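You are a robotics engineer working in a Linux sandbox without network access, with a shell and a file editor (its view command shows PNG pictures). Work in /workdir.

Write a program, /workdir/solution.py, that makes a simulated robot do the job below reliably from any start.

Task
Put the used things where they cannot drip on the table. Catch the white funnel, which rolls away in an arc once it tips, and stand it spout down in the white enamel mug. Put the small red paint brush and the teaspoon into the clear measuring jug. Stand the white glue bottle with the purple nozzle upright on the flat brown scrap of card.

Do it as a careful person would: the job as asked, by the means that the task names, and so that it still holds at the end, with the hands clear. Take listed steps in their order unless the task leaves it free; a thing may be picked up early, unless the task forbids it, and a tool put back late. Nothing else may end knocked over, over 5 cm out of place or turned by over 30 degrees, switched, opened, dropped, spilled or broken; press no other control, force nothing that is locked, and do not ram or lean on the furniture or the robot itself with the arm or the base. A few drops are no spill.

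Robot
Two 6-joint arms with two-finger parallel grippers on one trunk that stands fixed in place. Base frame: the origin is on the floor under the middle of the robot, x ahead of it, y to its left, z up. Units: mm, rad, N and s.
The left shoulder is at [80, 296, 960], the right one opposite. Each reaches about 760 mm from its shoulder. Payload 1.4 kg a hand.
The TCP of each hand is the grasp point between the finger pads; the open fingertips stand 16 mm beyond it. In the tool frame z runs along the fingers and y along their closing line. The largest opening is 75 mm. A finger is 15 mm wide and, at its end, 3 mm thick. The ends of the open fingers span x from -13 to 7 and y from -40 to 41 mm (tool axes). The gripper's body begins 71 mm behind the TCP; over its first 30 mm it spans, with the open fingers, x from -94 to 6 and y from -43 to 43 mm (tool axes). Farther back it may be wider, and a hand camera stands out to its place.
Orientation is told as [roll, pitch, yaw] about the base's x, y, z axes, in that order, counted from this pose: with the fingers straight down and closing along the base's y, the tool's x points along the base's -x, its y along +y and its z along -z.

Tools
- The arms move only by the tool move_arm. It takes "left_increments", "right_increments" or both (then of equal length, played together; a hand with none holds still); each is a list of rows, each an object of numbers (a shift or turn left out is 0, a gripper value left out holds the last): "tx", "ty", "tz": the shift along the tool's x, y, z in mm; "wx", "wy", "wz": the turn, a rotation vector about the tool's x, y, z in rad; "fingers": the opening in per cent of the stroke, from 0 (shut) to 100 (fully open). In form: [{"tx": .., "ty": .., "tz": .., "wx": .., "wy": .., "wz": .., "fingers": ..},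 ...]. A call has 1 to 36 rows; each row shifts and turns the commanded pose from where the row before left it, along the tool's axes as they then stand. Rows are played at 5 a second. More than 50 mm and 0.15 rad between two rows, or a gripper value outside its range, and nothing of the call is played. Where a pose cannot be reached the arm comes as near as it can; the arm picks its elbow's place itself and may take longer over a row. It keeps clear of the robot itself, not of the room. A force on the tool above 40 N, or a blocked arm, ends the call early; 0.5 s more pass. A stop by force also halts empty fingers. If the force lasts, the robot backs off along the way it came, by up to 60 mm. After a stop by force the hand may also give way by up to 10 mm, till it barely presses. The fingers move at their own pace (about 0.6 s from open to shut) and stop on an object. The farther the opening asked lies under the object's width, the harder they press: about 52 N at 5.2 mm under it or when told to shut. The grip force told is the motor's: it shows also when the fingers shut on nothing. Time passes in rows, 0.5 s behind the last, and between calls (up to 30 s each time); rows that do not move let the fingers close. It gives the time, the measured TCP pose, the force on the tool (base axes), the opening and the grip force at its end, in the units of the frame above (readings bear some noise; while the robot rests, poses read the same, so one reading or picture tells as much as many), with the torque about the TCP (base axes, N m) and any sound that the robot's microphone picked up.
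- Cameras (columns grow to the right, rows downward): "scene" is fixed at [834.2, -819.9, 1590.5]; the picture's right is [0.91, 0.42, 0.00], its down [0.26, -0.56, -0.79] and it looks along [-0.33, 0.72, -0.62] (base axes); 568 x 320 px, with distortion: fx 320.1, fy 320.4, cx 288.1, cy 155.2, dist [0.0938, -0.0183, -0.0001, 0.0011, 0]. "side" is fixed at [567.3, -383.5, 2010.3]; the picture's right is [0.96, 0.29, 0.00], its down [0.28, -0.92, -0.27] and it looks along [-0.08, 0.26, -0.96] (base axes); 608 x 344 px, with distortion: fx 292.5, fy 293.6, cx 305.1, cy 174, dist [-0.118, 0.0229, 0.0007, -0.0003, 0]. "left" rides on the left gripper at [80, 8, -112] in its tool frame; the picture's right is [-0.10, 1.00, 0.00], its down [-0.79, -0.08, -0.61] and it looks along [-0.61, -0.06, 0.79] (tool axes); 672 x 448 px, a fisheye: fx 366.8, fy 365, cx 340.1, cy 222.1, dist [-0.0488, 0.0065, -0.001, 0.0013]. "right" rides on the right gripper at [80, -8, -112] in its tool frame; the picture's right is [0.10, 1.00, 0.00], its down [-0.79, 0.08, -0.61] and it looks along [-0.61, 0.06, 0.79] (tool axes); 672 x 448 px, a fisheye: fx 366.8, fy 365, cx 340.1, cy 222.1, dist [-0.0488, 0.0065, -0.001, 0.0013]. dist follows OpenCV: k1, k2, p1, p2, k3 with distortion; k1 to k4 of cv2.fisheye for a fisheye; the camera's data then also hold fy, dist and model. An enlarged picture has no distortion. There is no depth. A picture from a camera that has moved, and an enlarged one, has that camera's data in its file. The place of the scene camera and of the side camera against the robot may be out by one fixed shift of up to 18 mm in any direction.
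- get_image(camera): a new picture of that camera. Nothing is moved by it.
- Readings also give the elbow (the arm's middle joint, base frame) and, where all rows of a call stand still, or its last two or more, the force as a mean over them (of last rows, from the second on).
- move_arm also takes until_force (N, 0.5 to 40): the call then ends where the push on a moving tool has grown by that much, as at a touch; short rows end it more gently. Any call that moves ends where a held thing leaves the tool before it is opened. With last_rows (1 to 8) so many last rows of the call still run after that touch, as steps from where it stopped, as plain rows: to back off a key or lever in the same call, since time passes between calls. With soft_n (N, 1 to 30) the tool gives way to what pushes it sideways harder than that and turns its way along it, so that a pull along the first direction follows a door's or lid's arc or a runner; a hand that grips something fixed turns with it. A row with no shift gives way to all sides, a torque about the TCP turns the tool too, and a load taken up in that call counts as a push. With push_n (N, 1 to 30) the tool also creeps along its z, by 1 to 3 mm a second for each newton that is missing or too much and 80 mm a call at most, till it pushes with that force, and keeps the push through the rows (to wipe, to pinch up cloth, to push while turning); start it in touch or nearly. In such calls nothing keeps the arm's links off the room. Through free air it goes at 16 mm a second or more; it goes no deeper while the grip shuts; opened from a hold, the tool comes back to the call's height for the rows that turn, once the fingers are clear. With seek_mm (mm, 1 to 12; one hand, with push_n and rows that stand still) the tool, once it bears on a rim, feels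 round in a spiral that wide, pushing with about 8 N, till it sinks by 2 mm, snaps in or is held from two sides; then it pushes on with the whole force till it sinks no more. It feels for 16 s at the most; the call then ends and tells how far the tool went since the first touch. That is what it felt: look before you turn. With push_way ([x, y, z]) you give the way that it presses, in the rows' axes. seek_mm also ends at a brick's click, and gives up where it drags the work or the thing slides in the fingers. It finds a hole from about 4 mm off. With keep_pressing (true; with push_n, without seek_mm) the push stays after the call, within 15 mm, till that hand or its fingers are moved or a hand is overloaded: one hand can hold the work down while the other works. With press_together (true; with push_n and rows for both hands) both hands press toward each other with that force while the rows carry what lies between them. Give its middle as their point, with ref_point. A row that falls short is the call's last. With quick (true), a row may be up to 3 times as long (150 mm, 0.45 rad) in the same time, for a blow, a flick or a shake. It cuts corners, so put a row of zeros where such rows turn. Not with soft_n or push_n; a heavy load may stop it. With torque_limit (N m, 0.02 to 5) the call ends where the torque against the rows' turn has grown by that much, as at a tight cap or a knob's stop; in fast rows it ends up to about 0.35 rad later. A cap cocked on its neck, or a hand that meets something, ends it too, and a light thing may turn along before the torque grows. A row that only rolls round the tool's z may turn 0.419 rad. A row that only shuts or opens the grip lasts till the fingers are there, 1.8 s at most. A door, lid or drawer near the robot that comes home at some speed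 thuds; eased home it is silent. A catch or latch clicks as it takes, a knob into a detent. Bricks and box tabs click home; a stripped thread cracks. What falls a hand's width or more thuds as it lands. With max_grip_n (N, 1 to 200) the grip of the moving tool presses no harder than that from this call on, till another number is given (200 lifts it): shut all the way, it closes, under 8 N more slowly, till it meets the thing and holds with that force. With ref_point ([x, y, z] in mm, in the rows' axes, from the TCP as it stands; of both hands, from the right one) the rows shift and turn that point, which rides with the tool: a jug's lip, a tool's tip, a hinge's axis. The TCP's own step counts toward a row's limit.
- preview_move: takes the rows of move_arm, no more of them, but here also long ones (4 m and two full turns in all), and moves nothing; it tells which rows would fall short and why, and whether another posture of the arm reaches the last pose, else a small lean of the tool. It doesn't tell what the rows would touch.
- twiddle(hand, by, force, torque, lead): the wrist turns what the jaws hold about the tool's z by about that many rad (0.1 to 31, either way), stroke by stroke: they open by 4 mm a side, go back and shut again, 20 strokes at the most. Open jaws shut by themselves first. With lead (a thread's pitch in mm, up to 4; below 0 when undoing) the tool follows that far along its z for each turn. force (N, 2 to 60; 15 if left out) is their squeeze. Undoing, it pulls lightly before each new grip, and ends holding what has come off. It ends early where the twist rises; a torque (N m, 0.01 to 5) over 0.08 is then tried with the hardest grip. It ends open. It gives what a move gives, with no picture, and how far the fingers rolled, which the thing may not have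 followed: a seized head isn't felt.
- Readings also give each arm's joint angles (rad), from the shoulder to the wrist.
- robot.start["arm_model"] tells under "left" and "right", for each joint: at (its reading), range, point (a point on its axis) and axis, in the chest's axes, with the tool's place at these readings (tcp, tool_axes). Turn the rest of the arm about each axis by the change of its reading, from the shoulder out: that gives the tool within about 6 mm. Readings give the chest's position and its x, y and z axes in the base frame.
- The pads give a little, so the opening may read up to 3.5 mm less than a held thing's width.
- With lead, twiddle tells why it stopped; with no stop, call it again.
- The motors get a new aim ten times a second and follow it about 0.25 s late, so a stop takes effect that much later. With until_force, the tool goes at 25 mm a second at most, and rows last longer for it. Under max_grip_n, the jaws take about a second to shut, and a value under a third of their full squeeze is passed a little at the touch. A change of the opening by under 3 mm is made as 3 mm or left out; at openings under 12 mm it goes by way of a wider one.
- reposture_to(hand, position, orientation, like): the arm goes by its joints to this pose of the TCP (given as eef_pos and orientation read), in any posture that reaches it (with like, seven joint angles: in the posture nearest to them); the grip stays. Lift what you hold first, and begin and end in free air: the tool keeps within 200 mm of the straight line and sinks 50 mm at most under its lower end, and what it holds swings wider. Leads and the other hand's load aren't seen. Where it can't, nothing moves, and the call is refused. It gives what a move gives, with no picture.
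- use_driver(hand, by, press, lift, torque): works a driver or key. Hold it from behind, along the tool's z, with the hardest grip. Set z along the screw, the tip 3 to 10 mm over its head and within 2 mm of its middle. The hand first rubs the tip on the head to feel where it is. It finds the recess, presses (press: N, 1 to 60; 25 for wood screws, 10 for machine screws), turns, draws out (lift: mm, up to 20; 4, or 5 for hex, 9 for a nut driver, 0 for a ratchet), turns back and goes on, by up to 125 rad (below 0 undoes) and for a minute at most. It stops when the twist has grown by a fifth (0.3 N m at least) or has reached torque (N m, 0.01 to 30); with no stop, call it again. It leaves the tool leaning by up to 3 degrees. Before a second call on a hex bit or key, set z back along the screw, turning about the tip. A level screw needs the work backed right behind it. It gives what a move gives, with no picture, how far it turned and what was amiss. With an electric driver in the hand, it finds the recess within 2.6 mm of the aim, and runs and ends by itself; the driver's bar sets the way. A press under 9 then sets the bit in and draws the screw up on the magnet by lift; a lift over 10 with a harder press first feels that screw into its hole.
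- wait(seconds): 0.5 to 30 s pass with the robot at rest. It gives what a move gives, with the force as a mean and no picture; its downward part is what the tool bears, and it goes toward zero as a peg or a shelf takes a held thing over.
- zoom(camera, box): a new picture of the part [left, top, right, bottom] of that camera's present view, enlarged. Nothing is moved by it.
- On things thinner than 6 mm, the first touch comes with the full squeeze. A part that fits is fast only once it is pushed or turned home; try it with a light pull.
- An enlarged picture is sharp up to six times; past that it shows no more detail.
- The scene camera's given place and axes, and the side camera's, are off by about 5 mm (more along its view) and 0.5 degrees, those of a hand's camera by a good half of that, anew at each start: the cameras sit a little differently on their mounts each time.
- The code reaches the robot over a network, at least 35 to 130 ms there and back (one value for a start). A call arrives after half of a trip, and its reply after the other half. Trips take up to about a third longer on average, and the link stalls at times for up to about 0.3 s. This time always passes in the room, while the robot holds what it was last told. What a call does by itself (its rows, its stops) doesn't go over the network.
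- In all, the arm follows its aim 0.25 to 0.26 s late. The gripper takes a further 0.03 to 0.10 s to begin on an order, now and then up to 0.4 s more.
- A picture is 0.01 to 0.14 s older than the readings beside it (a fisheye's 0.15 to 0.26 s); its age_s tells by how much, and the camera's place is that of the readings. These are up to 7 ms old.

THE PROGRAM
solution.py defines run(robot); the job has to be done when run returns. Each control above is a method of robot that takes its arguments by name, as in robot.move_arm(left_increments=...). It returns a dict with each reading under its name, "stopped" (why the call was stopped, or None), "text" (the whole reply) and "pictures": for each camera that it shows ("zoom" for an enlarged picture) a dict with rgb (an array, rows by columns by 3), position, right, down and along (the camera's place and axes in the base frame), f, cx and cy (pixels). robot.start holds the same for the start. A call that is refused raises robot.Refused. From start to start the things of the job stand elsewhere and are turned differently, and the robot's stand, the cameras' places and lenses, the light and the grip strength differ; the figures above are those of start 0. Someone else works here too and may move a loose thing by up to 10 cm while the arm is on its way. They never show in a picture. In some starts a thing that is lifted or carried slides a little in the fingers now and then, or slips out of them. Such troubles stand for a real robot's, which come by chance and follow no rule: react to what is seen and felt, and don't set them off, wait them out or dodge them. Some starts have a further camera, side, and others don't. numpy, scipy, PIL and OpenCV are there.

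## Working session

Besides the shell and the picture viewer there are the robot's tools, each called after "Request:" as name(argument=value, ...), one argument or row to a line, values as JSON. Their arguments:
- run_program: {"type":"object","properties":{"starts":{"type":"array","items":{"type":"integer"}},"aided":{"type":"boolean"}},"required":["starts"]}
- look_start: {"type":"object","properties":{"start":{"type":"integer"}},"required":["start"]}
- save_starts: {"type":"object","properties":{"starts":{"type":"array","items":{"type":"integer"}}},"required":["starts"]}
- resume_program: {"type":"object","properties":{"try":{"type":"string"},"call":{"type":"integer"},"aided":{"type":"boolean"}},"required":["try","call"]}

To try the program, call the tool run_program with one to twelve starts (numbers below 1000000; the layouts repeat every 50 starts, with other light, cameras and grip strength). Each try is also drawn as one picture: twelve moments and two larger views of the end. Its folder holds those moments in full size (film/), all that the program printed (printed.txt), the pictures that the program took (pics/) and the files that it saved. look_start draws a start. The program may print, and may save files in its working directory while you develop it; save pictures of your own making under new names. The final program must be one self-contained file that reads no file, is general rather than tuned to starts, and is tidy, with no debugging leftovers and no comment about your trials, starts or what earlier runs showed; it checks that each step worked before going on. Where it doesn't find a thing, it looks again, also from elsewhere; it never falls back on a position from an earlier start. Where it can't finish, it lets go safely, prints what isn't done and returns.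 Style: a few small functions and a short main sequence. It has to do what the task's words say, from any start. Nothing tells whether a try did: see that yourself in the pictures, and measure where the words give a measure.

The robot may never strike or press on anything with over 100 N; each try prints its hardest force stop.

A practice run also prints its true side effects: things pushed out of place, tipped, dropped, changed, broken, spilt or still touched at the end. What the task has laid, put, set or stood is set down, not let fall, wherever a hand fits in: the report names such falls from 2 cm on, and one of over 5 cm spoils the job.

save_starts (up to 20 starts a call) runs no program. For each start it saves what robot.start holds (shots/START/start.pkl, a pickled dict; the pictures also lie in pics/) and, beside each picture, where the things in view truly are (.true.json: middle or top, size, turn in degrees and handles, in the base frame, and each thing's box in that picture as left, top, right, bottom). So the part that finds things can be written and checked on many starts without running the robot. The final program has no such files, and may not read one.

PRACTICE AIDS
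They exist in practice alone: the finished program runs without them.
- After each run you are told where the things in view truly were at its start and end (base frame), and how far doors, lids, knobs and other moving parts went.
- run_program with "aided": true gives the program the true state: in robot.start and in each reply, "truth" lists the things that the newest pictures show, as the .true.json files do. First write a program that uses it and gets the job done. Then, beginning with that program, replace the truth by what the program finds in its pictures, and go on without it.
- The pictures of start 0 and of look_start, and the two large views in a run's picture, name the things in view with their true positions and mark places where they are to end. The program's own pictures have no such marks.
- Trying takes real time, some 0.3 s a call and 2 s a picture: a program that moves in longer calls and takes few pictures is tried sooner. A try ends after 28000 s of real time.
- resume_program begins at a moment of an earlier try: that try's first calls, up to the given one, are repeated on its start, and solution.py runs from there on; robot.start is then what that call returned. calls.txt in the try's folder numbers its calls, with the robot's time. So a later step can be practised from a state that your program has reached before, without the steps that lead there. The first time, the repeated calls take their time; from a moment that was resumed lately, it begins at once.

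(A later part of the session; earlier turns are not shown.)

View /tmp/a.png

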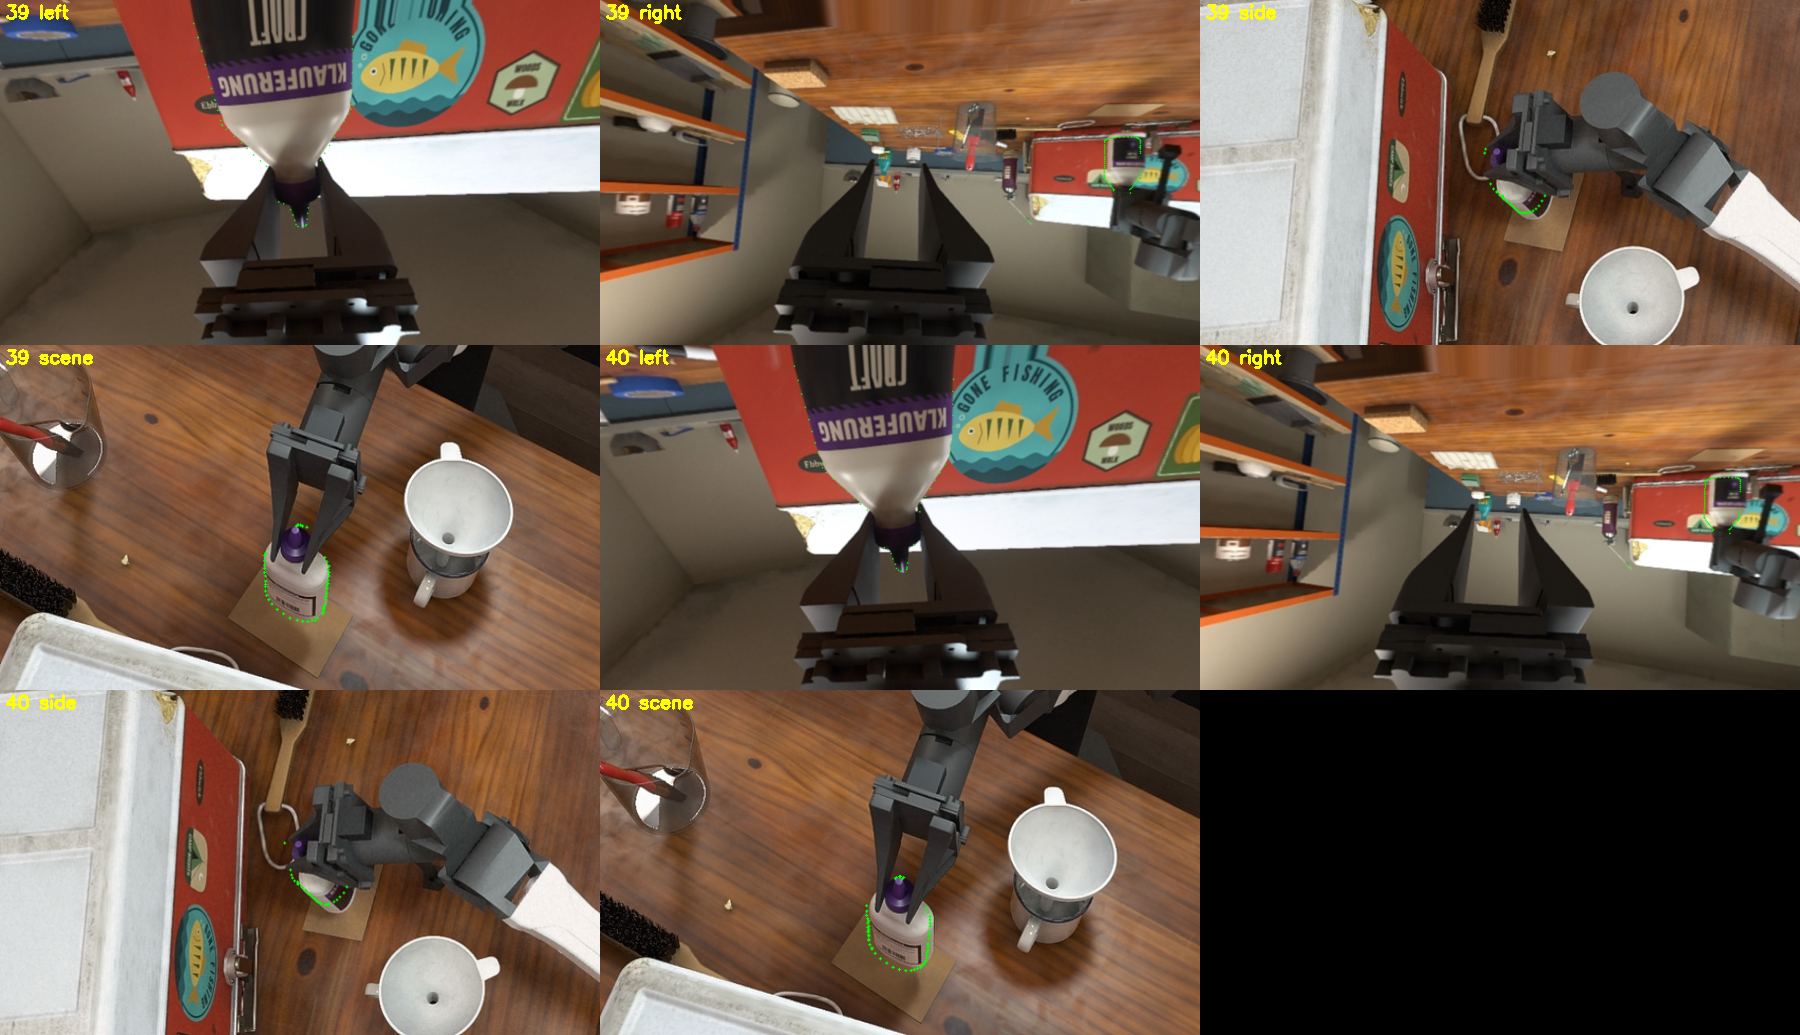

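```bash
cd /workdir; awk '/DELIVER bottle/{p=1} p' runs/019_start1/log.txt | grep "TAKE\|TROUBLE\|locate\|IN_PLACE\|SET_DOWN\|hold \|plan " | cut -c1-185 | sed 's/change.*err/err/' | head -60; for s in 1 41 45; do grep -h -B4 -A12 "left the tool" runs/019_start$s/log.txt | grep "hold \|TROUBLE\|IN_PLACE\|fingers . 0" | head -5 | cut -c1-170| sed 's/change.*err/err/'; done
```

```text
 567 1588    locate bottle 0.51  moved 0.0 err [8.7 -6.5 0.5] true tilt 0 yaw -120.0 low 0
 567 1588    locate card 0.58  moved 0.0 err [8.7 -4.8 1.4] true tilt 0 yaw -90.0 low 0
 567 1591  plan bottle left by_cap card 25.99 tool z [0.8 -0.6 0.0] [0.9 0.4 0.0] down [738 135 883] [0.0 0.0 1.0]
 567 1592 TAKE ('left', 'by_cap', 'card')
 580 1610    locate bottle 0.48 first 0.48 false 0.24 moved 2.8 err [9.3 -9.2 0.5] true tilt 0 yaw -120.0 low 0
 592 1623    locate bottle 0.46 first 0.46 false 0.25 moved 0.0 err [9.3 -9.2 0.5] true tilt 0 yaw -120.0 low 0
 603 1628 !! TROUBLE in send : the left arm stopped: stopped in row 7 (left hand): the held thing left the tool; the commanded pose is now the measured one
 604 1631  plan bottle left by_cap card 31.85 tool z [0.8 -0.6 0.0] [0.9 0.4 0.0] down [738 135 883] [0.0 0.0 1.0]
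 613 1636 !! TROUBLE in send : the left arm stopped: stopped in row 12 (left hand): the held thing left the tool; the commanded pose is now the measured one
 693 1691    locate bottle 0.57 first 0.07 false 0.40 [637 120 901] err [9.5 -5.9 0.0] true tilt 90 yaw -79.0 low -2
 693 1691 IN_PLACE bottle False best 0.57 err [9.5 -5.9 0.0] true tilt 90 yaw -79.0 low -2 est tilt 90
 706 1702    locate bottle 0.61  moved 0.9 err [8.8 -6.5 0.0] true tilt 90 yaw -79.0 low -2
 706 1706    locate card 0.44 first 0.44 false 0.34 moved 10.6 err [8.3 -5.1 1.4] true tilt 0 yaw -90.0 low 0
 706 1710  plan bottle left by_cap 50 25.92 tool z [0.6 0.5 -0.6] [0.6 0.3 -0.7] down [430 80.8 881] [0.0 0.0 1.0]
 706 1713  plan bottle right by_cap 50 -1.23 tool z [0.7 0.4 -0.6] [0.8 -0.0 -0.6] down [552 95.5 902] [-0.9 0.4 0.0]
 706 1713 TAKE ('left', 'by_cap', None)
 728 1722    locate bottle 0.62  moved 0.1 err [8.8 -6.5 0.0] true tilt 90 yaw -79.0 low -2
 734 1732    locate bottle 0.43 first 0.43 false 0.34 moved 0.5 err [8.4 -6.0 0.0] true tilt 90 yaw -79.0 low -2
 746 1736 !! TROUBLE in reach : something is in the way of the left arm
 759 1746    locate bottle 0.60  moved 0.5 err [9.0 -6.4 0.0] true tilt 90 yaw -79.0 low -2
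 759 1749    locate card 0.45 first 0.45 false 0.35 moved 0.0 err [8.3 -5.1 1.4] true tilt 0 yaw -90.0 low 0
 759 1754  plan bottle left by_cap 50 0.98 tool z [0.6 0.4 -0.7] [0.6 0.4 -0.7] down [562 428 902] [-1.0 -0.2 0.0]
 759 1756  plan bottle right by_cap 50 0.56 tool z [0.6 0.5 -0.6] [0.8 0.1 -0.6] down [541 101 902] [-0.9 0.4 0.0]
 759 1756 TAKE ('left', 'by_cap', None)
 780 1764    locate bottle 0.59  moved 0.9 err [8.6 -5.2 0.0] true tilt 90 yaw -79.0 low -2
 784 1768    locate bottle 0.54  moved 0.5 err [8.1 -4.9 0.0] true tilt 90 yaw -79.0 low -2
 799 1777    hold bottle w 28.80 m 0.58 0.58 err [6.3 -6.0 0.8] true tilt 89 yaw -79.0 low 39 est tilt 88
 799 1778  plan bottle left by_cap 50 29.39 tool z [0.6 0.4 -0.7] [0.1 0.7 -0.7] down [463 450 881] [0.0 0.0 1.0]
 812 1789    hold bottle w 28.80 m 0.64 0.65 err [7.6 -4.9 -1.0] true tilt 3 yaw -159.0 low 47 est tilt 3
 812 1789 SET_DOWN ('left', 'by_cap', None)
 818 1795    hold bottle w 28.80 m 0.63 0.64 err [6.9 -5.9 -1.2] true tilt 1 yaw -158.0 low 25 est tilt 1
 835 1808    locate bottle 0.66  moved 2.0 err [8.5 -6.9 0.5] true tilt 0 yaw -158.0 low 0
 835 1808    locate card 0.59  moved 7.6 err [7.9 -6.5 1.4] true tilt 0 yaw -87.0 low 0
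 835 1810  plan bottle left by_body card 30.31 tool z [0.9 0.3 -0.3] [0.9 0.1 -0.3] down [756 136 883] [0.0 0.0 1.0]
 835 1812  plan bottle left by_cap card 26.00 tool z [0.9 0.3 -0.1] [1.0 0.1 -0.1] down [756 136 883] [0.0 0.0 1.0]
 835 1812 TAKE ('left', 'by_body', 'card')
 847 1818    locate bottle 0.68  moved 2.0 err [8.8 -8.9 0.5] true tilt 0 yaw -158.0 low 0
 853 1822    locate bottle 0.67  moved 0.7 err [8.9 -8.2 0.5] true tilt 0 yaw -158.0 low 0
 864 1830    hold bottle w 40.70 m 0.52 0.52 err [7.8 -8.3 -1.9] true tilt 1 yaw -159.0 low 44 est tilt 1
 864 1831  plan bottle left by_body card 31.67 tool z [0.9 0.3 -0.3] [0.9 0.1 -0.3] down [756 135 883] [0.0 0.0 1.0]
 877 1842    hold bottle w 40.70 m 0.49 0.50 0.48 0.48 0.38 0.47 0.34 0.41 err [6.4 -7.2 0.9] true tilt 2 yaw -171.0 low 57 est tilt 3
 877 1842    locate card 0.55  moved 0.3 err [7.6 -6.6 1.4] true tilt 0 yaw -87.0 low 0
 877 1842 SET_DOWN ('left', 'by_body', 'card')
 887 1851    hold bottle w 40.70 m 0.50 0.51 err [8.2 -8.9 0.3] true tilt 2 yaw -170.0 low 2 est tilt 2
 887 1851    locate card 0.53  moved 0.7 err [7.6 -5.9 1.4] true tilt 0 yaw -87.0 low 0
 908 1869    locate bottle 0.50 first 0.50 false 0.27 moved 2.7 err [8.2 -6.9 -2.5] true tilt 0 yaw -170.0 low 3
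 908 1869 IN_PLACE bottle True best 0.50 err [8.2 -6.9 -2.5] true tilt 0 yaw -170.0 low 3 est tilt 0
 249 1261 !! TROUBLE in send : the right arm stopped: stopped in row 9 (right hand): the held thing left the tool; the commanded pose is now the measured one
 250 1261     fingers r 0 0.00
 601 1627     fingers l 0 29.00
 603 1628 !! TROUBLE in send : the left arm stopped: stopped in row 7 (left hand): the held thing left the tool; the commanded pose is now the measured one
 604 1629     fingers l 0 7.60
 458 1466     fingers r 0 8.00
 459 1467 !! TROUBLE in send : the right arm stopped: stopped in row 4 (right hand): the held thing left the tool; the commanded pose is now the measured one
 460 1468     fingers r 0 0.00
 440 1440     fingers l 0 28.80
 442 1441 !! TROUBLE in send : the left arm stopped: stopped in row 7 (left hand): the held thing left the tool; the commanded pose is now the measured one
 443 1442     fingers l 0 0.00
```

```bash
cd /workdir; grep -A6 "TROUBLE in send" runs/019_start22/log.txt | cut -c1-120; awk '$2>=474 && $2<=486' runs/019_start22/calls.txt | cut -c1-150; grep -B12 "missed the spoon" runs/019_start27/log.txt | cut -c1-170; grep "TAKE\|plan spoon" runs/019_start27/log.txt | cut -c1-170
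```

```text
 484 1459 !! TROUBLE in send : the right arm stopped: stopped in row 3 (right hand): the force on the tool passed its li
 484 1459 DELIVER spoon
 485 1459     fingers r 0 7.90
 485 1459 CARRY spoon
 485 1459 CHOOSE spoon
 485 1462  plan spoon right by_handle jug 27.94 tool z [0.8 -0.2 -0.6] [0.8 -0.2 -0.5] down [688 -353 895] [0.3 -0.0 1.0
 485 1462     route 1
402 474.1 s move_arm
403 476.0 s move_arm
404 482.3 s move_arm
405 483.5 s move_arm
406 484.5 s move_arm
407 485.3 s move_arm
 406 1440     fingers r 32 32.10
 406 1440     route 1
 414 1448   look 25 take sight 4 l [-3.9 -0.7 2.6] r [3.2 -0.9 -0.5]
 414 1448    locate spoon 0.68  moved 1.1 err [-5.2 -5.3 -0.3] true tilt 5 yaw -111.0 low -1
 414 1448    displ right 0.65 0.65 [1.0 4.8 -2.1]
 416 1449     reach r [-1.3 -2.7 1.0] gap 3.2 bias [-0.3 0.1 0.4 -0.5 -0.6 -0.5]
 420 1455   look 26 take sight 4 l [-4.0 -0.4 2.3] r [3.8 0.5 -1.5]
 420 1456    locate spoon 0.70  moved 0.6 err [-4.6 -5.5 -0.3] true tilt 5 yaw -111.0 low -1
 420 1456    displ right 0.70 0.70 [-0.4 0.9 -1.3]
 422 1457     reach r [-0.8 0.2 -1.4] gap 1.6 bias [-0.3 0.3 0.4 -0.5 -0.4 -0.3]
 425 1459     reach r [-0.3 -0.2 -4.8] gap 4.8 bias [-0.6 1.1 1.3 -1.7 0.1 -0.3]
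 426 1460     fingers r 0 0.80
 426 1460 !! TROUBLE in take : the fingers missed the spoon
  80 1110 TAKE ('right', 'by_spout', None)
 119 1151 TAKE ('left', 'by_rim', 'mug')
 213 1263 TAKE ('right', 'by_handle', 'jug')
 307 1353  plan spoon right by_handle 50 26.63 tool z [0.2 -0.0 -1.0] [0.0 -0.2 -1.0] down [487 -386 888] [0.0 1.0 0.0]
 307 1353 TAKE ('right', 'by_handle', None)
 349 1384  plan spoon right by_handle 50 30.31 tool z [0.2 -0.0 -1.0] [-0.0 -0.2 -1.0] down [426 -515 888] [0.4 0.9 0.0]
 393 1437  plan spoon right by_handle jug 19.71 tool z [-0.0 -0.2 -1.0] [0.8 0.2 -0.5] down [606 -436 900] [0.3 0.1 1.0]
 393 1437 TAKE ('right', 'by_handle', 'jug')
 438 1485  plan spoon right by_handle jug 17.70 tool z [-0.0 -0.2 -1.0] [0.3 -0.9 -0.3] down [614 -446 900] [0.1 -0.2 1.0]
 438 1485 TAKE ('right', 'by_handle', 'jug')
 477 1523  plan spoon right by_handle jug 29.64 tool z [-0.1 -0.2 -1.0] [0.8 -0.0 -0.5] down [601 -442 892] [0.4 0.0 0.9]
 542 1619 TAKE ('right', 'by_body', 'card')
```

```bash
cd /workdir; wc -l src/*.py; cat build.sh; cat src/a_base.py src/b_views.py
```

```text
  162 src/a_base.py
  211 src/b_views.py
   90 src/c_shapes.py
  181 src/c_sight.py
  145 src/d_motion.py
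  190 src/e_cell.py
  193 src/g_plans.py
  241 src/h_skills.py
 1413 total
#!/bin/sh
cd /workdir; if [ "$1" = final ]; then cat src/*.py > solution.py; else cat src/*.py dev/hooks.py > solution.py; fi; python -m py_compile solution.py && rm -rf __pycache__
"""Funnel into the mug, brush and teaspoon into the jug, glue bottle onto the card.

The wood grain of the table serves as a map on which the cameras and the arms'
joint offsets are calibrated. Things are found by matching their shapes in all
views, and every grip, path and release is planned clear of what was seen.
Poses are 4 x 4 matrices in the base frame; lengths are mm, angles rad.
"""
from collections import namedtuple
from itertools import product

import cv2
import numpy as np
from scipy.ndimage import gaussian_filter1d, minimum_filter1d
from scipy.optimize import least_squares
from scipy.spatial import cKDTree
from scipy.spatial.transform import Rotation

TABLE = 880.0
AREA = (280, 900, -720, 640)  # x and y limits of the part of the table that is mapped
SIDE = {"left": 1, "right": -1}
RNG = np.random.default_rng(0)


class Trouble(Exception):
    """A step did not go as planned."""


# ---------------------------------------------------------------- poses

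def vec(*parts):
    return np.stack(np.broadcast_arrays(*parts), -1).astype(float)


def norm(v):
    return np.linalg.norm(v, axis=-1)


def shift(x=0.0, y=0.0, z=0.0):
    p = vec(x, y, z)
    pose = np.tile(np.eye(4), p.shape[:-1] + (1, 1))
    pose[..., :3, 3] = p
    return pose


def turn(axis, angle):
    i, j = {"x": (1, 2), "y": (2, 0), "z": (0, 1)}[axis]
    pose = shift(np.zeros(np.shape(angle)))
    pose[..., i, i] = pose[..., j, j] = np.cos(angle)
    pose[..., j, i], pose[..., i, j] = np.sin(angle), -np.sin(angle)
    return pose


def inv(pose):
    return np.linalg.inv(pose)


def apply(pose, points):
    return points @ np.swapaxes(pose[..., :3, :3], -1, -2) + pose[..., None, :3, 3]


def from_six(six):
    """Pose from a shift and a rotation vector."""
    six = np.asarray(six, float)
    pose = shift(six[..., 0], six[..., 1], six[..., 2])
    pose[..., :3, :3] = Rotation.from_rotvec(six[..., 3:].reshape(-1, 3)).as_matrix().reshape(six.shape[:-1] + (3, 3))
    return pose


def to_six(pose):
    return np.concatenate([pose[..., :3, 3], Rotation.from_matrix(pose[..., :3, :3]).as_rotvec()], -1)


def gap(a, b):
    """How far apart two poses are: mm, with a turn counted at 100 mm from the axis."""
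    six = to_six(inv(a) @ b)
    return max(norm(six[:3]), 100 * norm(six[3:]))


def on_table(x, y, yaw=0.0):
    return shift(x, y, TABLE) @ turn("z", yaw)


def lattice(xs, ys, zs, pitch):
    axes = [np.linspace(lo, hi, int((hi - lo) / pitch) + 1) for lo, hi in (xs, ys, zs)]
    return vec(*np.meshgrid(*axes)).reshape(-1, 3)


def evolve(merit, x, sigma, rounds, brood, keep, shrink):
    """The row of greatest merit, and that merit, found by mutating the best rows of x."""
    score = merit(x)
    for _ in range(rounds):
        best = np.argsort(-score)[:keep]
        young = x[RNG.choice(best, brood)] + RNG.normal(size=(brood, x.shape[1])) * sigma
        x, score, sigma = np.vstack([x[best], young]), np.r_[score[best], merit(young)], sigma * shrink
    return x[score.argmax()], score.max()


# ---------------------------------------------------------------- kinematics

DOWN = turn("y", np.pi)
UPPER_ARM, FOREARM, CRANK = 264.0, 252.2, 0.2402
JOINT_LOW = np.array([-2.0, -1.53, CRANK + 0.1, -1.53, -1.53, -2.05])
JOINT_HIGH = np.array([2.0, 2.05, 3.05, 1.53, 1.53, 2.05])


def links(hand, q):
    """Frames of shoulder, elbow, forearm end, wrist and tool."""
    q = np.moveaxis(q, -1, 0)
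    shoulder = shift(60, 300 * SIDE[hand], 960) @ turn("z", q[0]) @ shift(20) @ turn("y", q[1])
    elbow = shoulder @ shift(z=UPPER_ARM) @ turn("y", q[2] - CRANK)
    forearm = elbow @ shift(z=FOREARM) @ turn("y", q[3] + CRANK)
    wrist = forearm @ shift(z=74) @ turn("x", -q[4])
    return shoulder, elbow, forearm, wrist, wrist @ turn("z", q[5]) @ shift(44, 0, 166.5)


def forward(hand, q):
    return links(hand, q)[-1]


def inverse(hand, tool):
    """Joint angles for tool poses; out of reach, the elbow comes out overstretched."""
    x, y, z = np.moveaxis((tool @ shift(-44, 0, -166.5))[..., :3, 3] - [60, 300 * SIDE[hand], 960], -1, 0)
    yaw = np.arctan2(y, x)
    local = turn("z", -yaw) @ tool
    pitch = (np.arctan2(local[..., 0, 2], local[..., 2, 2]) + 1.2) % (2 * np.pi) - 1.2
    r, z = np.hypot(x, y) - 20 - 74 * np.sin(pitch), z - 74 * np.cos(pitch)
    stretch = (r * r + z * z - UPPER_ARM ** 2 - FOREARM ** 2) / (2 * UPPER_ARM * FOREARM)
    bend = np.arccos(np.clip(stretch, -1, 1)) - np.maximum(stretch - 1, 0)
    lean = np.arctan2(r, z) - np.arctan2(FOREARM * np.sin(bend), UPPER_ARM + FOREARM * np.cos(bend))
    return vec(yaw, lean, bend + CRANK, pitch - lean - bend - CRANK,
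               np.arcsin(np.clip(local[..., 1, 2], -1, 1)), np.arctan2(local[..., 1, 0], local[..., 1, 1]))


def joint_room(q):
    return np.minimum(q - JOINT_LOW, JOINT_HIGH - q).min(-1)


def read_pose(reply, hand):
    pose = shift(*reply[hand + "_eef_pos"])
    pose[:3, :3] = Rotation.from_euler("xyz", reply[hand + "_orientation"]).as_matrix()
    return pose @ DOWN


def hand_balls(opening):
    """The gripper and its camera as balls (x, y, z, radius) in the tool frame."""
    rows = [(12, 4, (3, -5)), (1, 5, (2, -8, -18)), (-13, 7, (1, -16, -32)), (-28, 9, (0, -20, -38, -55)),
            (-44, 11, (-2, -24, -44, -64, -84)), (-60, 14, (-3, -30, -57, -84))]
    fingers = [(x, side * (opening / 2 + r - 1.5), z, r) for z, r, xs in rows for x in xs for side in (-1, 1)]
    body = [(x, y, z, 19) for x in (-12, -44, -76) for y in (-26, 0, 26) for z in (-72, -90)]
    camera = [(x, 0, -120, 9) for x in (5, 20, 35, 50, 65)] + [(86, 0, -120, 23)]
    return np.array(fingers + body + camera + [(-44, 0, -115, 35)], float)


def arm_balls(hand, q, opening):
    """Centres and radii of balls that cover an arm, the hand's first."""
    parts = [[(0, 0, z, 50) for z in (0, 90, 180)],
             [(0, 0, 0, 55)] + [(x, 0, z, 44) for x, z in ((-45, 60), (-32, 125), (-16, 190))],
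             [(0, 0, 0, 48), (-15, 0, 40, 42)], [(0, 0, 5, 40), (-50, 0, 0, 38)], hand_balls(opening)]
    parts, frames = [np.array(p, float) for p in parts[::-1]], links(hand, q)[::-1]
    return (np.concatenate([apply(f, p[:, :3]) for f, p in zip(frames, parts)], -2),
            np.concatenate([p[:, 3] for p in parts]))


# ---------------------------------------------------------------- views

CELL = 1.5  # mm per pixel of a plan, which is a picture of a level plane: rows along x, columns along y
PLAN_SIZE = (int((AREA[3] - AREA[2]) / CELL), int((AREA[1] - AREA[0]) / CELL))
FAR = 3000.0
LINEAR = ((np.arange(256) / 255) ** 2.2).astype(np.float32)


def plan_to_base(z):
    return np.array([[0, CELL, AREA[0]], [CELL, 0, AREA[2]], [0, 0, z], [0, 0, 1]])


def cells_to_points(rows, columns, z):
    return vec(AREA[0] + rows * CELL, AREA[2] + columns * CELL, z)


def sample(image, u, v):
    return cv2.remap(image, u.astype(np.float32), v.astype(np.float32), cv2.INTER_LINEAR)


def blur(image, sigma):
    return cv2.GaussianBlur(image, (0, 0), sigma)


def disc(size):
    return cv2.getStructuringElement(cv2.MORPH_ELLIPSE, (int(size) | 1, int(size) | 1))


def picture_pose(picture):
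    pose = shift(*picture["position"])
    pose[:3, :3] = Rotation.from_matrix(np.array([picture[k] for k in ("right", "down", "along")]).T).as_matrix()
    return pose


def lens_matrix(picture):
    return np.array([[picture["f"], 0, picture["cx"]], [0, picture.get("fy", picture["f"]), picture["cy"]], [0, 0, 1]])


class View:
    """An undistorted picture, its camera's pose, and for each pixel how far the sight is clear."""

    def __init__(self, picture, camera, pose):
        self.camera, self.pose, self.charted, self.cues = camera, pose, True, {}
        self.rgb, self.lens = picture["rgb"], lens_matrix(picture)
        self.clear = np.full(self.rgb.shape[:2], FAR, np.float32)
        if picture.get("model") == "fisheye":
            flat = np.array([[360.0, 0, 490], [0, 360, 310], [0, 0, 1]])
            maps = cv2.fisheye.initUndistortRectifyMap(self.lens, np.array(picture["dist"], float), np.eye(3),
                                                       flat, (980, 580), cv2.CV_32FC1)
            self.rgb = cv2.remap(self.rgb, *maps, cv2.INTER_LINEAR, borderMode=cv2.BORDER_REPLICATE)
            self.clear, self.lens = cv2.remap(self.clear, *maps, cv2.INTER_NEAREST), flat

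    def matrix(self):
        return self.lens @ inv(self.pose)[:3]

    def project(self, points):
        """Pixels and depths of points."""
        matrix = self.matrix()
        p = points @ matrix[:, :3].T + matrix[:, 3]
        return p[..., :2] / np.maximum(p[..., 2:], 1.0), p[..., 2]

    def hide(self, centres, radii):
        """Mask out what a set of balls covers."""
        pixels, depths = self.project(centres[:, None] + radii[:, None, None] * BALL)
        cover = np.full_like(self.clear, FAR)
        for k in np.argsort(-depths.min(1)):
            if depths[k].min() > 10 and abs(pixels[k]).max() < 1e4:
                cv2.fillConvexPoly(cover, cv2.convexHull(pixels[k].astype(np.int32)), depths[k].min())
        self.clear = np.minimum(self.clear, cover)

    def shows(self, points):
        pixels, depth = self.project(points)
        return (((pixels > 0) & (pixels < self.clear.shape[::-1])).all(1) & (depth > 30)).any()

    def cue(self, function):
        if function not in self.cues:
            self.cues[function] = function(self).astype(np.float32)
        return self.cues[function]

    def plan(self, image, z=TABLE):
        """The image as it would lie in the plane at height z."""
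        return cv2.warpPerspective(image, self.matrix() @ plan_to_base(z), PLAN_SIZE,
                                   flags=cv2.INTER_LINEAR | cv2.WARP_INVERSE_MAP)

    def weight(self, z=TABLE):
        """How well each cell of that plane is seen: 0 where hidden or seen too flat."""
        x, y, height = self.pose[:3, 3] - [AREA[0], AREA[2], z]
        dx = np.arange(PLAN_SIZE[1], dtype=np.float32)[:, None] * CELL - np.float32(x)
        dy = np.arange(PLAN_SIZE[0], dtype=np.float32) * CELL - np.float32(y)
        steep = height / np.sqrt(dx * dx + dy * dy + height * height)
        ahead = dx * self.pose[0, 2] + dy * self.pose[1, 2] > height * self.pose[2, 2]
        return (np.clip(3 * steep - 1.1, 0, 1) * ahead * (self.plan(self.clear, z) > 0.99 * FAR)).astype(np.float32)


def spiral(count):
    """Points spread evenly over the unit sphere."""
    z, angle = np.linspace(-1, 1, count), np.arange(count) * 2.39996
    return vec(np.sqrt(1 - z * z) * np.cos(angle), np.sqrt(1 - z * z) * np.sin(angle), z)


BALL = spiral(48)


# ---------------------------------------------------------------- calibration on the wood grain

def wood(view):
    r, g, b = np.moveaxis(view.rgb.astype(np.float32), -1, 0)
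    return (r > 45) & (r < 252) & (r - b > 0.17 * r) & (g > 0.42 * r) & (g < 0.88 * r) & (g > 1.06 * b)


def warmth(view):
    """Log of red minus blue, which glare leaves unchanged."""
    return np.log(np.maximum(LINEAR[view.rgb[..., 0]] - LINEAR[view.rgb[..., 2]], 0.004))


def band(image, seen, fine, coarse):
    """The detail of an image between two scales, from where it is seen alone."""
    sharp, soft = (blur(image * seen, sigma) / (blur(seen, sigma) + 1e-4) for sigma in (fine, coarse))
    return sharp - soft


def grain(view):
    """Coarse and fine grain of the bare table as a plan, and where it is seen."""
    seen = cv2.erode((view.plan(view.cue(wood)) > 0.9) * (view.weight() > 0.1).astype(np.float32), disc(3))
    tone, cover = view.plan(view.cue(warmth)), blur(seen, 16) + 1e-4
    bands = [band(tone, seen, *scales) for scales in ((3.3, 13), (1, 4.6))]
    return np.array([np.clip(b / np.sqrt(blur(b * b * seen, 16) / cover + 1e-4), -3, 3) * seen for b in bands]), seen


def grain_map(views):
    """The mean grain of several views, and where any of them sees it."""
    bands, seen = zip(*map(grain, views))
    return sum(bands) / np.maximum(sum(seen), 1), sum(seen) > 0


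def table_hits(pose, rays):
    rays = rays @ np.swapaxes(pose[..., :3, :3], -1, -2)
    return pose[..., None, :3, 3] + rays * ((TABLE - pose[..., 2, 3])[..., None] / rays[..., 2])[..., None]


def register(views, chart, doubt, tries=0):
    """Move the pose that the views share, about as far as doubt (mm, rad) allows, till their grain fits the chart."""
    view, (bands, seen) = views[0], grain_map(views)
    rows, columns = np.nonzero(seen)
    if len(rows) < 4000:
        return False
    rays = apply(inv(view.pose), cells_to_points(rows, columns, TABLE))
    odds = np.maximum(norm(rays), 250) ** -2.0
    pick = RNG.choice(len(rows), 3000, p=odds / odds.sum())
    rays, values, sigma = rays[pick], bands[:, rows[pick], columns[pick]], np.repeat(doubt, 3)

    def lookup(x, layer, count):
        hits = table_hits(view.pose @ from_six(x), rays[:count])
        return sample(chart[layer], (hits[..., 1] - AREA[2]) / CELL, (hits[..., 0] - AREA[0]) / CELL)

    def likeness(x, layer, count):
        found, own = lookup(x, layer, count), values[layer, :count]
        return found @ own / np.sqrt((own @ own) * ((found * found).sum(-1) + 0.1 * count))

    def polish(x, count):
        for layer in (0,) * 6 + (1,) * 8:
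            step = np.repeat([0.7, 0.7 / np.median(norm(rays))], 3) * (2 - layer)
            found = lookup(np.vstack([x, x + np.diag(step), x - np.diag(step)]), layer, count)
            slope, error = (found[1:7] - found[7:]) / (2 * step[:, None]), values[layer, :count] - found[0]
            trust = slope * (found[0] != 0) / (1 + error ** 2) * (60 / count)
            x = x + 1.4 * np.linalg.solve(trust @ slope.T + np.diag(sigma ** -2), trust @ error - x / sigma ** 2)
        return x

    starts = np.vstack([np.zeros(6), RNG.normal(size=(tries, 6)) * sigma])
    starts = np.array([polish(x, 1000) for x in starts[np.argsort(-likeness(starts, 0, 800))[:5]]])
    x = polish(starts[likeness(starts, 1, 3000).argmax()], 3000)
    if likeness(x[None], 1, 3000)[0] < 0.3 or abs(x / sigma).max() > 4:
        return False
    pose = view.pose @ from_six(x)
    for view in views:
        view.pose = pose
    return True


def recharted(pose, old, new):
    """A pose found on a chart drawn from camera pose old, if that camera really stands at new."""
    marks = vec(pose[0, 3] + np.array([0, 100, 0]), pose[1, 3] + np.array([0, 0, 100]), TABLE)
    a, b, c = table_hits(new, apply(inv(old), marks))[:, :2] @ [1, 1j]
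    change = ((b - a) - 1j * (c - a)) / 200
    return (shift(a.real, a.imag, TABLE + (pose[2, 3] - TABLE) * abs(change)) @ turn("z", np.angle(change))
            @ shift(*-pose[:3, 3]) @ pose)


def calibrate(arms, views, chart_camera, chart_doubt):
    """Fit joint offsets, camera mounts and the chart camera's pose to registered hand views."""
    sigma = np.array([0.012, 0.017, 0.022, 0.045, 0.045, 0.045, 3, 3, 3, 0.005, 0.005, 0.005] * 2
                     + list(np.repeat(chart_doubt, 3)))

    def unpack(x):
        x = x * sigma
        for arm, part in zip(arms.values(), (x[:12], x[12:24])):
            arm.offset, arm.mount = part[:6], arm.given_mount @ from_six(part[6:])
        return chart_camera @ from_six(x[24:])

    def misfit(x):
        camera, rows = unpack(x), []
        for view in views:
            arm = arms[view.camera]
            seen = recharted(view.pose, chart_camera, camera) @ inv(arm.mount)
            rows.append(to_six(inv(forward(arm.hand, view.joints + arm.offset)) @ seen) / np.repeat([1.6, 0.005], 3))
        rows = np.ravel(rows)
        return np.r_[rows / (1 + rows ** 2 / 6) ** 0.25, x]

    return unpack(least_squares(misfit, np.zeros(len(sigma)), xtol=1e-3, ftol=1e-4).x)
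```

```bash
cd /workdir; cat src/c_shapes.py src/c_sight.py
```

```text
# ---------------------------------------------------------------- shapes of the things

# Weights for the logs of red, green and blue that make a part stand out from the table.
WHITE, PALE, STEEL, RED, PURPLE, TAN, SHADE, GLINT = np.array([
    [-4, 3.5, 2.5], [-7, 3, 4], [-12, 3, 5], [7, -9, 3], [1, -4, 4], [-8, 12, 0.5], [-15, 5, 0], [-17, 0, 22]])


def marks(points, normals, colour, line=False):
    """Rows of point, outward normal, colour weights, and whether the part shows as a line instead of an edge."""
    return np.hstack([points, normals / norm(normals)[:, None], np.tile([*colour, line], (len(points), 1))])


def lathe(colour, *rows, pitch=5.0):
    """Marks on a body with oval sections, from rows of z, half sizes along x and y, and x of the middle."""
    rows = np.array([(*row, row[1], 0) if len(row) == 2 else (*row, 0)[:4] for row in rows], float)
    run = np.r_[0, np.cumsum(norm(np.diff(rows[:, :3], axis=0)))]
    fine = np.array([np.interp(np.arange(0, run[-1], 0.1), run, column) for column in rows.T]).T
    fine = gaussian_filter1d(fine, 5, axis=0, mode="nearest")
    slope = np.gradient(fine, axis=0)
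    bend = abs(np.gradient(np.unwrap(np.arctan2(slope[:, 0], slope[:, 2]))))
    index = np.unique(np.cumsum(norm(slope[:, :3]) / pitch + bend / 0.25).astype(int), return_index=True)[1]
    rings = []
    for (z, a, b, x), (dz, da, db, dx) in zip(fine[index], slope[index]):
        angle = np.linspace(0, 2 * np.pi, max(24, 4 * int(1.5 * max(a, b) / pitch)), endpoint=False)
        c, s = np.cos(angle), np.sin(angle)
        reach = np.hypot(a * c, b * s)
        rings.append(marks(vec(x + a * a * c / reach, b * b * s / reach, z),
                           vec(c * dz, s * dz, -(a * da * c * c + b * db * s * s) / reach - dx * c), colour))
    return np.vstack(rings)


def wire(colour, path, radius):
    """Marks on a wire along a path; one of no thickness shows as a line."""
    along = np.gradient(path, axis=0)
    first = np.cross(along, [0.3, 0.7, 0.65])
    first, second = (v / norm(v)[:, None] for v in (first, np.cross(along, first)))
    normals = np.vstack([np.cos(a) * first + np.sin(a) * second for a in np.arange(24) * np.pi / 12])
    return marks(np.tile(path, (24, 1)) + radius * normals, normals, colour, radius == 0)


def arc(radius, z, start=-np.pi, end=np.pi, beak=0):
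    angle = np.arange(start, end, 5 / radius)
    radius = radius + beak * np.exp(-((angle - np.pi) / 0.3) ** 2)
    return vec(radius * np.cos(angle), radius * np.sin(angle), z)


def strap(*corners):
    """A path in the x-z plane."""
    run = np.r_[0, np.cumsum(norm(np.diff(corners, axis=0)))]
    x, z = (np.interp(np.arange(0, run[-1], 5), run, column) for column in np.transpose(corners))
    return vec(x, 0, z)


def moved(pose, part):
    return np.hstack([apply(pose, part[:, :3]), part[:, 3:6] @ pose[:3, :3].T, part[:, 6:]])


def thinned(points, pitch):
    return points[np.unique(np.round(points[:, :3] / pitch), axis=0, return_index=True)[1]]


# Each thing's z is its long axis, pointing up when it stands; handles and the funnel's tab point along x.
FLAT = turn("y", -np.pi / 2)
PARTS = {
    "funnel": [lathe(WHITE, (0, 4), (0, 6.5), (52, 8.8), (116, 56), (117, 57.5), (125, 57.5), (125, 54)),
               moved(shift(z=124) @ inv(FLAT), lathe(WHITE, (59, 1, 11), (73, 1, 11), (77, 1, 7), (77, 0.5, 1)))],
    "mug": [lathe(WHITE, (0, 36), (0, 39), (4, 41), (74, 42)), lathe(PALE, (76, 44), (79, 44), (80, 43), (80, 40)),
            wire(WHITE, strap((43, 25), (57, 28), (67, 38), (70, 48), (67, 58), (57, 68), (43, 71)), 6)],
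    "jug": [lathe(SHADE, (5, 50), (140, 59.5)), wire(GLINT, arc(47, 3), 0), wire(GLINT, arc(58, 144, -2.6, 2.6), 0),
            np.vstack([wire(GLINT, arc(58, 144, 2.6, 3.7, 13), 0),
                       wire(GLINT, strap((62, 131), (75, 131), (86, 127), (94, 117), (97, 100), (95, 35)), 8)])],
    "bottle": [lathe(PURPLE, (132, 14.5), (149, 14.5), (151, 7.5), (175, 3.5), (175, 1)),
               lathe(PALE, (0, 28, 16), (0, 31, 19), (4, 34, 22), (100, 34, 22), (128, 15, 14), (131, 13))],
    "brush": [lathe(STEEL, (1, 1, 2), (1, 5, 20), (40, 7, 21), (73, 7, 21)),
              lathe(RED, (80, 6.5, 20), (106, 5.5, 9), (122, 5.5, 9), (152, 5.5, 12.5), (168, 4.5, 11.5), (178, 1, 2))],
    "spoon": [lathe(STEEL, (0, 1, 2, 2), (8, 4, 10.5), (24, 6.5, 15, -1), (38, 5, 10.5), (46, 2, 3.5, 3),
                    (62, 1.7, 2.3, 4.5), (100, 1.7, 3.8, -1), (132, 1.7, 4.8, -5), (140, 1, 2, -5.5), pitch=4)],
    "card": [lathe(TAN, (0, 0.5, 1), (0, 1, 39), (118, 1, 39), (118, 0.5, 1))],
}
MARKS = {name: np.vstack(parts) for name, parts in PARTS.items()}
SHAPES = {name: thinned(rows[:, :3], 4) for name, rows in MARKS.items()}
SPARSE = {name: thinned(points, np.sqrt(len(points)) / 3.3) for name, points in SHAPES.items()}
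# The ways a thing can rest on the table, each with the height at which its section is easiest to spot.
RESTS = {"funnel": [(shift(z=125) @ turn("x", np.pi), 4), (shift(55, 0, 5.5) @ turn("y", -1.155), 30)],
         "bottle": [(shift(), 140), (shift(88, 0, 21) @ FLAT @ turn("z", np.pi / 2), 21)],
         "spoon": [(shift(70, 0, 7) @ FLAT, 6), (shift(70, 0, 3) @ turn("y", -1.5) @ turn("z", np.pi), 9)],
         "brush": [(shift(88, 0, 6.5) @ FLAT, 6)], "card": [(shift(59, 0, 2) @ FLAT, 2)],
         "mug": [(shift(), 78)], "jug": [(shift(), 147)]}


# ---------------------------------------------------------------- fitting and finding things

Fit = namedtuple("Fit", "match pose")
SURE, SEEN = 0.5, 0.38  # matches that need no second thought, and that count as found at all
STEP = 0.75
ACROSS = np.arange(-28, 29) * STEP  # where the colours are sampled across an outline


def logs(view):
    return np.log(view.rgb + np.float32(14))


def outline(name, pose, view, rows):
    """The marks that the view shows on the thing's outline, in the base frame."""
    rows = moved(pose, rows)
    rays = rows[:, :3] - view.pose[:3, 3]
    rays /= norm(rays)[:, None]
    facing = (rays * rows[:, 3:6]).sum(1)
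    rows[:, 3:6] -= facing[:, None] * rays
    rows = rows[np.argsort(abs(facing))[:np.count_nonzero(abs(facing) < 0.15)]]
    pixels, depth = view.project(rows[:, :3])
    rows = rows[sample(view.clear, *pixels.T[:, None])[0] * (depth > 30) > np.maximum(depth, 0)] if len(rows) else rows
    if not len(rows):
        return rows
    pixels, depth = view.project(rows[:, :3] + 4.5 * rows[:, 3:6])
    size = np.median(depth) / view.lens[0, 0]
    apart = cKDTree(view.project(apply(pose, SHAPES[name]))[0]).query(pixels)[0] * size
    outer = np.nonzero((apart > 3.3) | (rows[:, 9] > 0))[0]
    return rows[outer[np.unique(np.c_[pixels * size / 4, rows[:, 9]].round()[outer], axis=0, return_index=True)[1]]]


def responses(name, pose, views, rows=None):
    """Marks on the outlines, their weights, and how much like an outline the pictures look across each."""
    found = [(np.zeros((0, 10)), np.zeros(0), np.zeros((0, len(ACROSS))))]
    for view in views:
        if not view.shows(apply(pose, SHAPES[name][::25])):
            continue
        own = outline(name, pose, view, MARKS[name] if rows is None else rows)
        if len(own):
            pixels, depth = view.project(own[:, None, :3] + ACROSS[:, None] * own[:, None, 3:6])
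            u, v = np.moveaxis(pixels, -1, 0)
            tone = np.einsum("nsc,nc->ns", sample(view.cue(logs), u, v), own[:, 6:9])
            sharp = view.lens[0, 0] / np.median(depth)
            sigma = max(0.8, 1 / sharp) / STEP
            answer = np.where(own[:, 9:] > 0, -2 * sigma ** 2 * gaussian_filter1d(tone, sigma, order=2),
                              -2.5 * sigma * gaussian_filter1d(tone, sigma, order=1))
            seen = minimum_filter1d(sample(view.clear, u, v) > depth, 7)
            found.append((own, seen[:, len(ACROSS) // 2] * np.clip(sharp, 0.4, 2), answer / (1 + abs(answer)) * seen))
    return [np.concatenate(column) for column in zip(*found)]


def fit(name, pose, views, frame, doubt, rows=None):
    """Move a pose in a frame's axes, as far as doubt allows, till its outlines fit the views."""
    total, doubt = np.zeros(6), np.array(doubt, float)
    for width in (4, 2, 0.7):
        now = frame @ from_six(total)
        own, weight, answer = responses(name, now @ inv(frame) @ pose, views, rows)
        if weight.sum() < 5:
            return Fit(0.0, pose)
        own, table = moved(inv(now), own), gaussian_filter1d(np.maximum(answer, -0.1), width / STEP) * np.sqrt(1 + width)
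        lever, table = np.hstack([own[:, 3:6], np.cross(own[:, :3], own[:, 3:6])]) / STEP, table.astype(np.float32)

        def merit(x):
            u = x @ lever.T + len(ACROSS) // 2
            found = sample(table, u, np.broadcast_to(np.arange(len(own)), u.shape)) @ weight / (weight.sum() + 20)
            return found - 0.006 * (((x + total) / (doubt + 1e-9)) ** 2).sum(1)

        sigma = doubt * min(1, 3 * width / doubt[:3].max())
        total += evolve(merit, RNG.normal(size=(150, 6)) * sigma * np.linspace(0, 1.3, 150)[:, None], sigma / 3, 7, 60, 8, 0.72)[0]
    pose = frame @ from_six(total) @ inv(frame) @ pose
    return Fit(match(name, pose, views, rows), pose)


def match(name, pose, views, rows=None):
    """How well the pictures show a thing's outline at a pose, from 0 to 1."""
    _, weight, answer = responses(name, pose, views, rows)
    return answer[:, abs(ACROSS) < 1.6].max(1) @ weight / (weight.sum() + 10)


def middle(name, pose):
    return apply(pose, SHAPES[name]).mean(0)


def best(fits):
    return max(fits, key=lambda found: found[0])


def upright(pose):
    return abs(pose[2, 2]) > 0.97


def landed(name, pose):
    """A thing's pose once it has come straight down onto the table."""
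    return shift(z=TABLE - apply(pose, SHAPES[name])[:, 2].min()) @ pose


def displacement(name, pose, views):
    """By which shift the views show a thing, or its first part, away from a pose."""
    found = best(fit(name, pose, views, shift(), (7, 7, 4, 0, 0, 0), rows) for rows in (MARKS[name], PARTS[name][0]))
    return found._replace(pose=found.pose @ inv(pose) if found.match > SEEN else shift())


def fit_resting(name, pose, views):
    for doubt in (9, 3):
        spin = 0 if upright(pose) and name != "bottle" else doubt / 45
        found = fit(name, pose, views, shift(*middle(name, pose)), (doubt, doubt, 0, 0, 0, spin))
        pose = found.pose
    return found


def best_spin(name, pose, views):
    """An upright thing turned so that its last part, the one that isn't round, fits best."""
    poses = pose @ turn("z", np.arange(36) * np.pi / 18)
    scores = [match(name, spun, views, PARTS[name][-1]) for spun in poses]
    return poses[gaussian_filter1d(scores, 0.7, mode="wrap").argmax()]


def settle(name, pose, views):
    """A thing on the table fitted from a rough place; if it stands, its turn is found too."""
    for _ in range(2 * upright(pose)):
        pose = fit_resting(name, best_spin(name, pose, views), views).pose
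    return fit_resting(name, pose, views)


def relief(views, colour, z):
    """The views' common picture of the level plane at height z: what stands out there in a colour."""
    total, weights = np.zeros(PLAN_SIZE[::-1], np.float32), 1
    for view in views:
        weight = view.weight(z)
        if weight.any():
            tone = view.plan(view.cue(logs) @ colour.astype(np.float32), z)
            detail = band(np.maximum(tone, np.median(tone[weight > 0]) - 1), weight, 1, 12)
            total, weights = total + weight * detail / (1.5 + abs(detail)), weights + weight
    return total / weights


def stencil(rows):
    """A filter that answers to these marks of a level section, centred on the origin."""
    image = np.zeros((141, 141), np.float32)
    for offset, edge, line in ((-2.5, 1, -1), (0, 0, 2), (2.5, -1, -1)):
        place = np.round((rows[:, :2] + offset * (1 + rows[:, 9:]) * rows[:, 3:5]) / CELL).astype(int) + 70
        np.add.at(image, tuple(place.T), np.where(rows[:, 9] > 0, line, edge))
    return blur(image, 1)


def seeds(name, rest, height, views, free, count=3):
    """Likely poses of a thing that rests in one way on the free cells; each quarter of its section has to show."""
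    rows = moved(rest, MARKS[name])
    rows = thinned(rows[(abs(rows[:, 2] - height) < 6) & (abs(rows[:, 5]) < 0.35)] * [1, 1, 0, *[1] * 7], 3)
    quarter = 2 * (rows[:, 0] > np.median(rows[:, 0])) + (rows[:, 1] > 0)
    colours, tint = np.unique(rows[:, 6:9], axis=0, return_inverse=True)
    images = [relief(views, colour, TABLE + height) for colour in colours]

    def answer(yaw, part):
        return sum(cv2.filter2D(images[k], -1, stencil(moved(turn("z", yaw), rows[part & (tint == k)])))
                   for k in np.unique(tint[part])) / part.sum()

    yaws = np.arange(1 if upright(rest) else 48) * np.pi / 24
    scores = np.array([np.min([answer(yaw, quarter == k) for k in range(4)], 0) for yaw in yaws])
    peaks = np.where(free, scores.max(0), -1)
    for _ in range(count):
        row, column = np.unravel_index(peaks.argmax(), peaks.shape)
        cv2.circle(peaks, (int(column), int(row)), 20, -1, -1)
        pose = on_table(*cells_to_points(row, column, 0)[:2], yaws[scores[:, row, column].argmax()]) @ rest
        yield pose


def search(name, views, free):
    """The best fit of a thing anywhere on the free cells of the table."""
    return best(settle(name, pose, views) for rest, height in RESTS[name] for pose in seeds(name, rest, height, views, free))


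def built_up(views):
    """Cells taken by large things that stand along the back of the table."""
    covered = (sum(view.weight() * (0.55 - view.plan(view.cue(wood))) for view in views) > 0).astype(np.uint8)
    covered = cv2.morphologyEx(cv2.morphologyEx(covered, cv2.MORPH_CLOSE, disc(9)), cv2.MORPH_OPEN, disc(25))
    labels = cv2.connectedComponents(covered)[1]
    behind = np.isin(labels, labels[-30:][covered[-30:] > 0]).astype(np.uint8)
    return cv2.erode(cv2.dilate(behind, disc(75)), disc(55)) > 0
```

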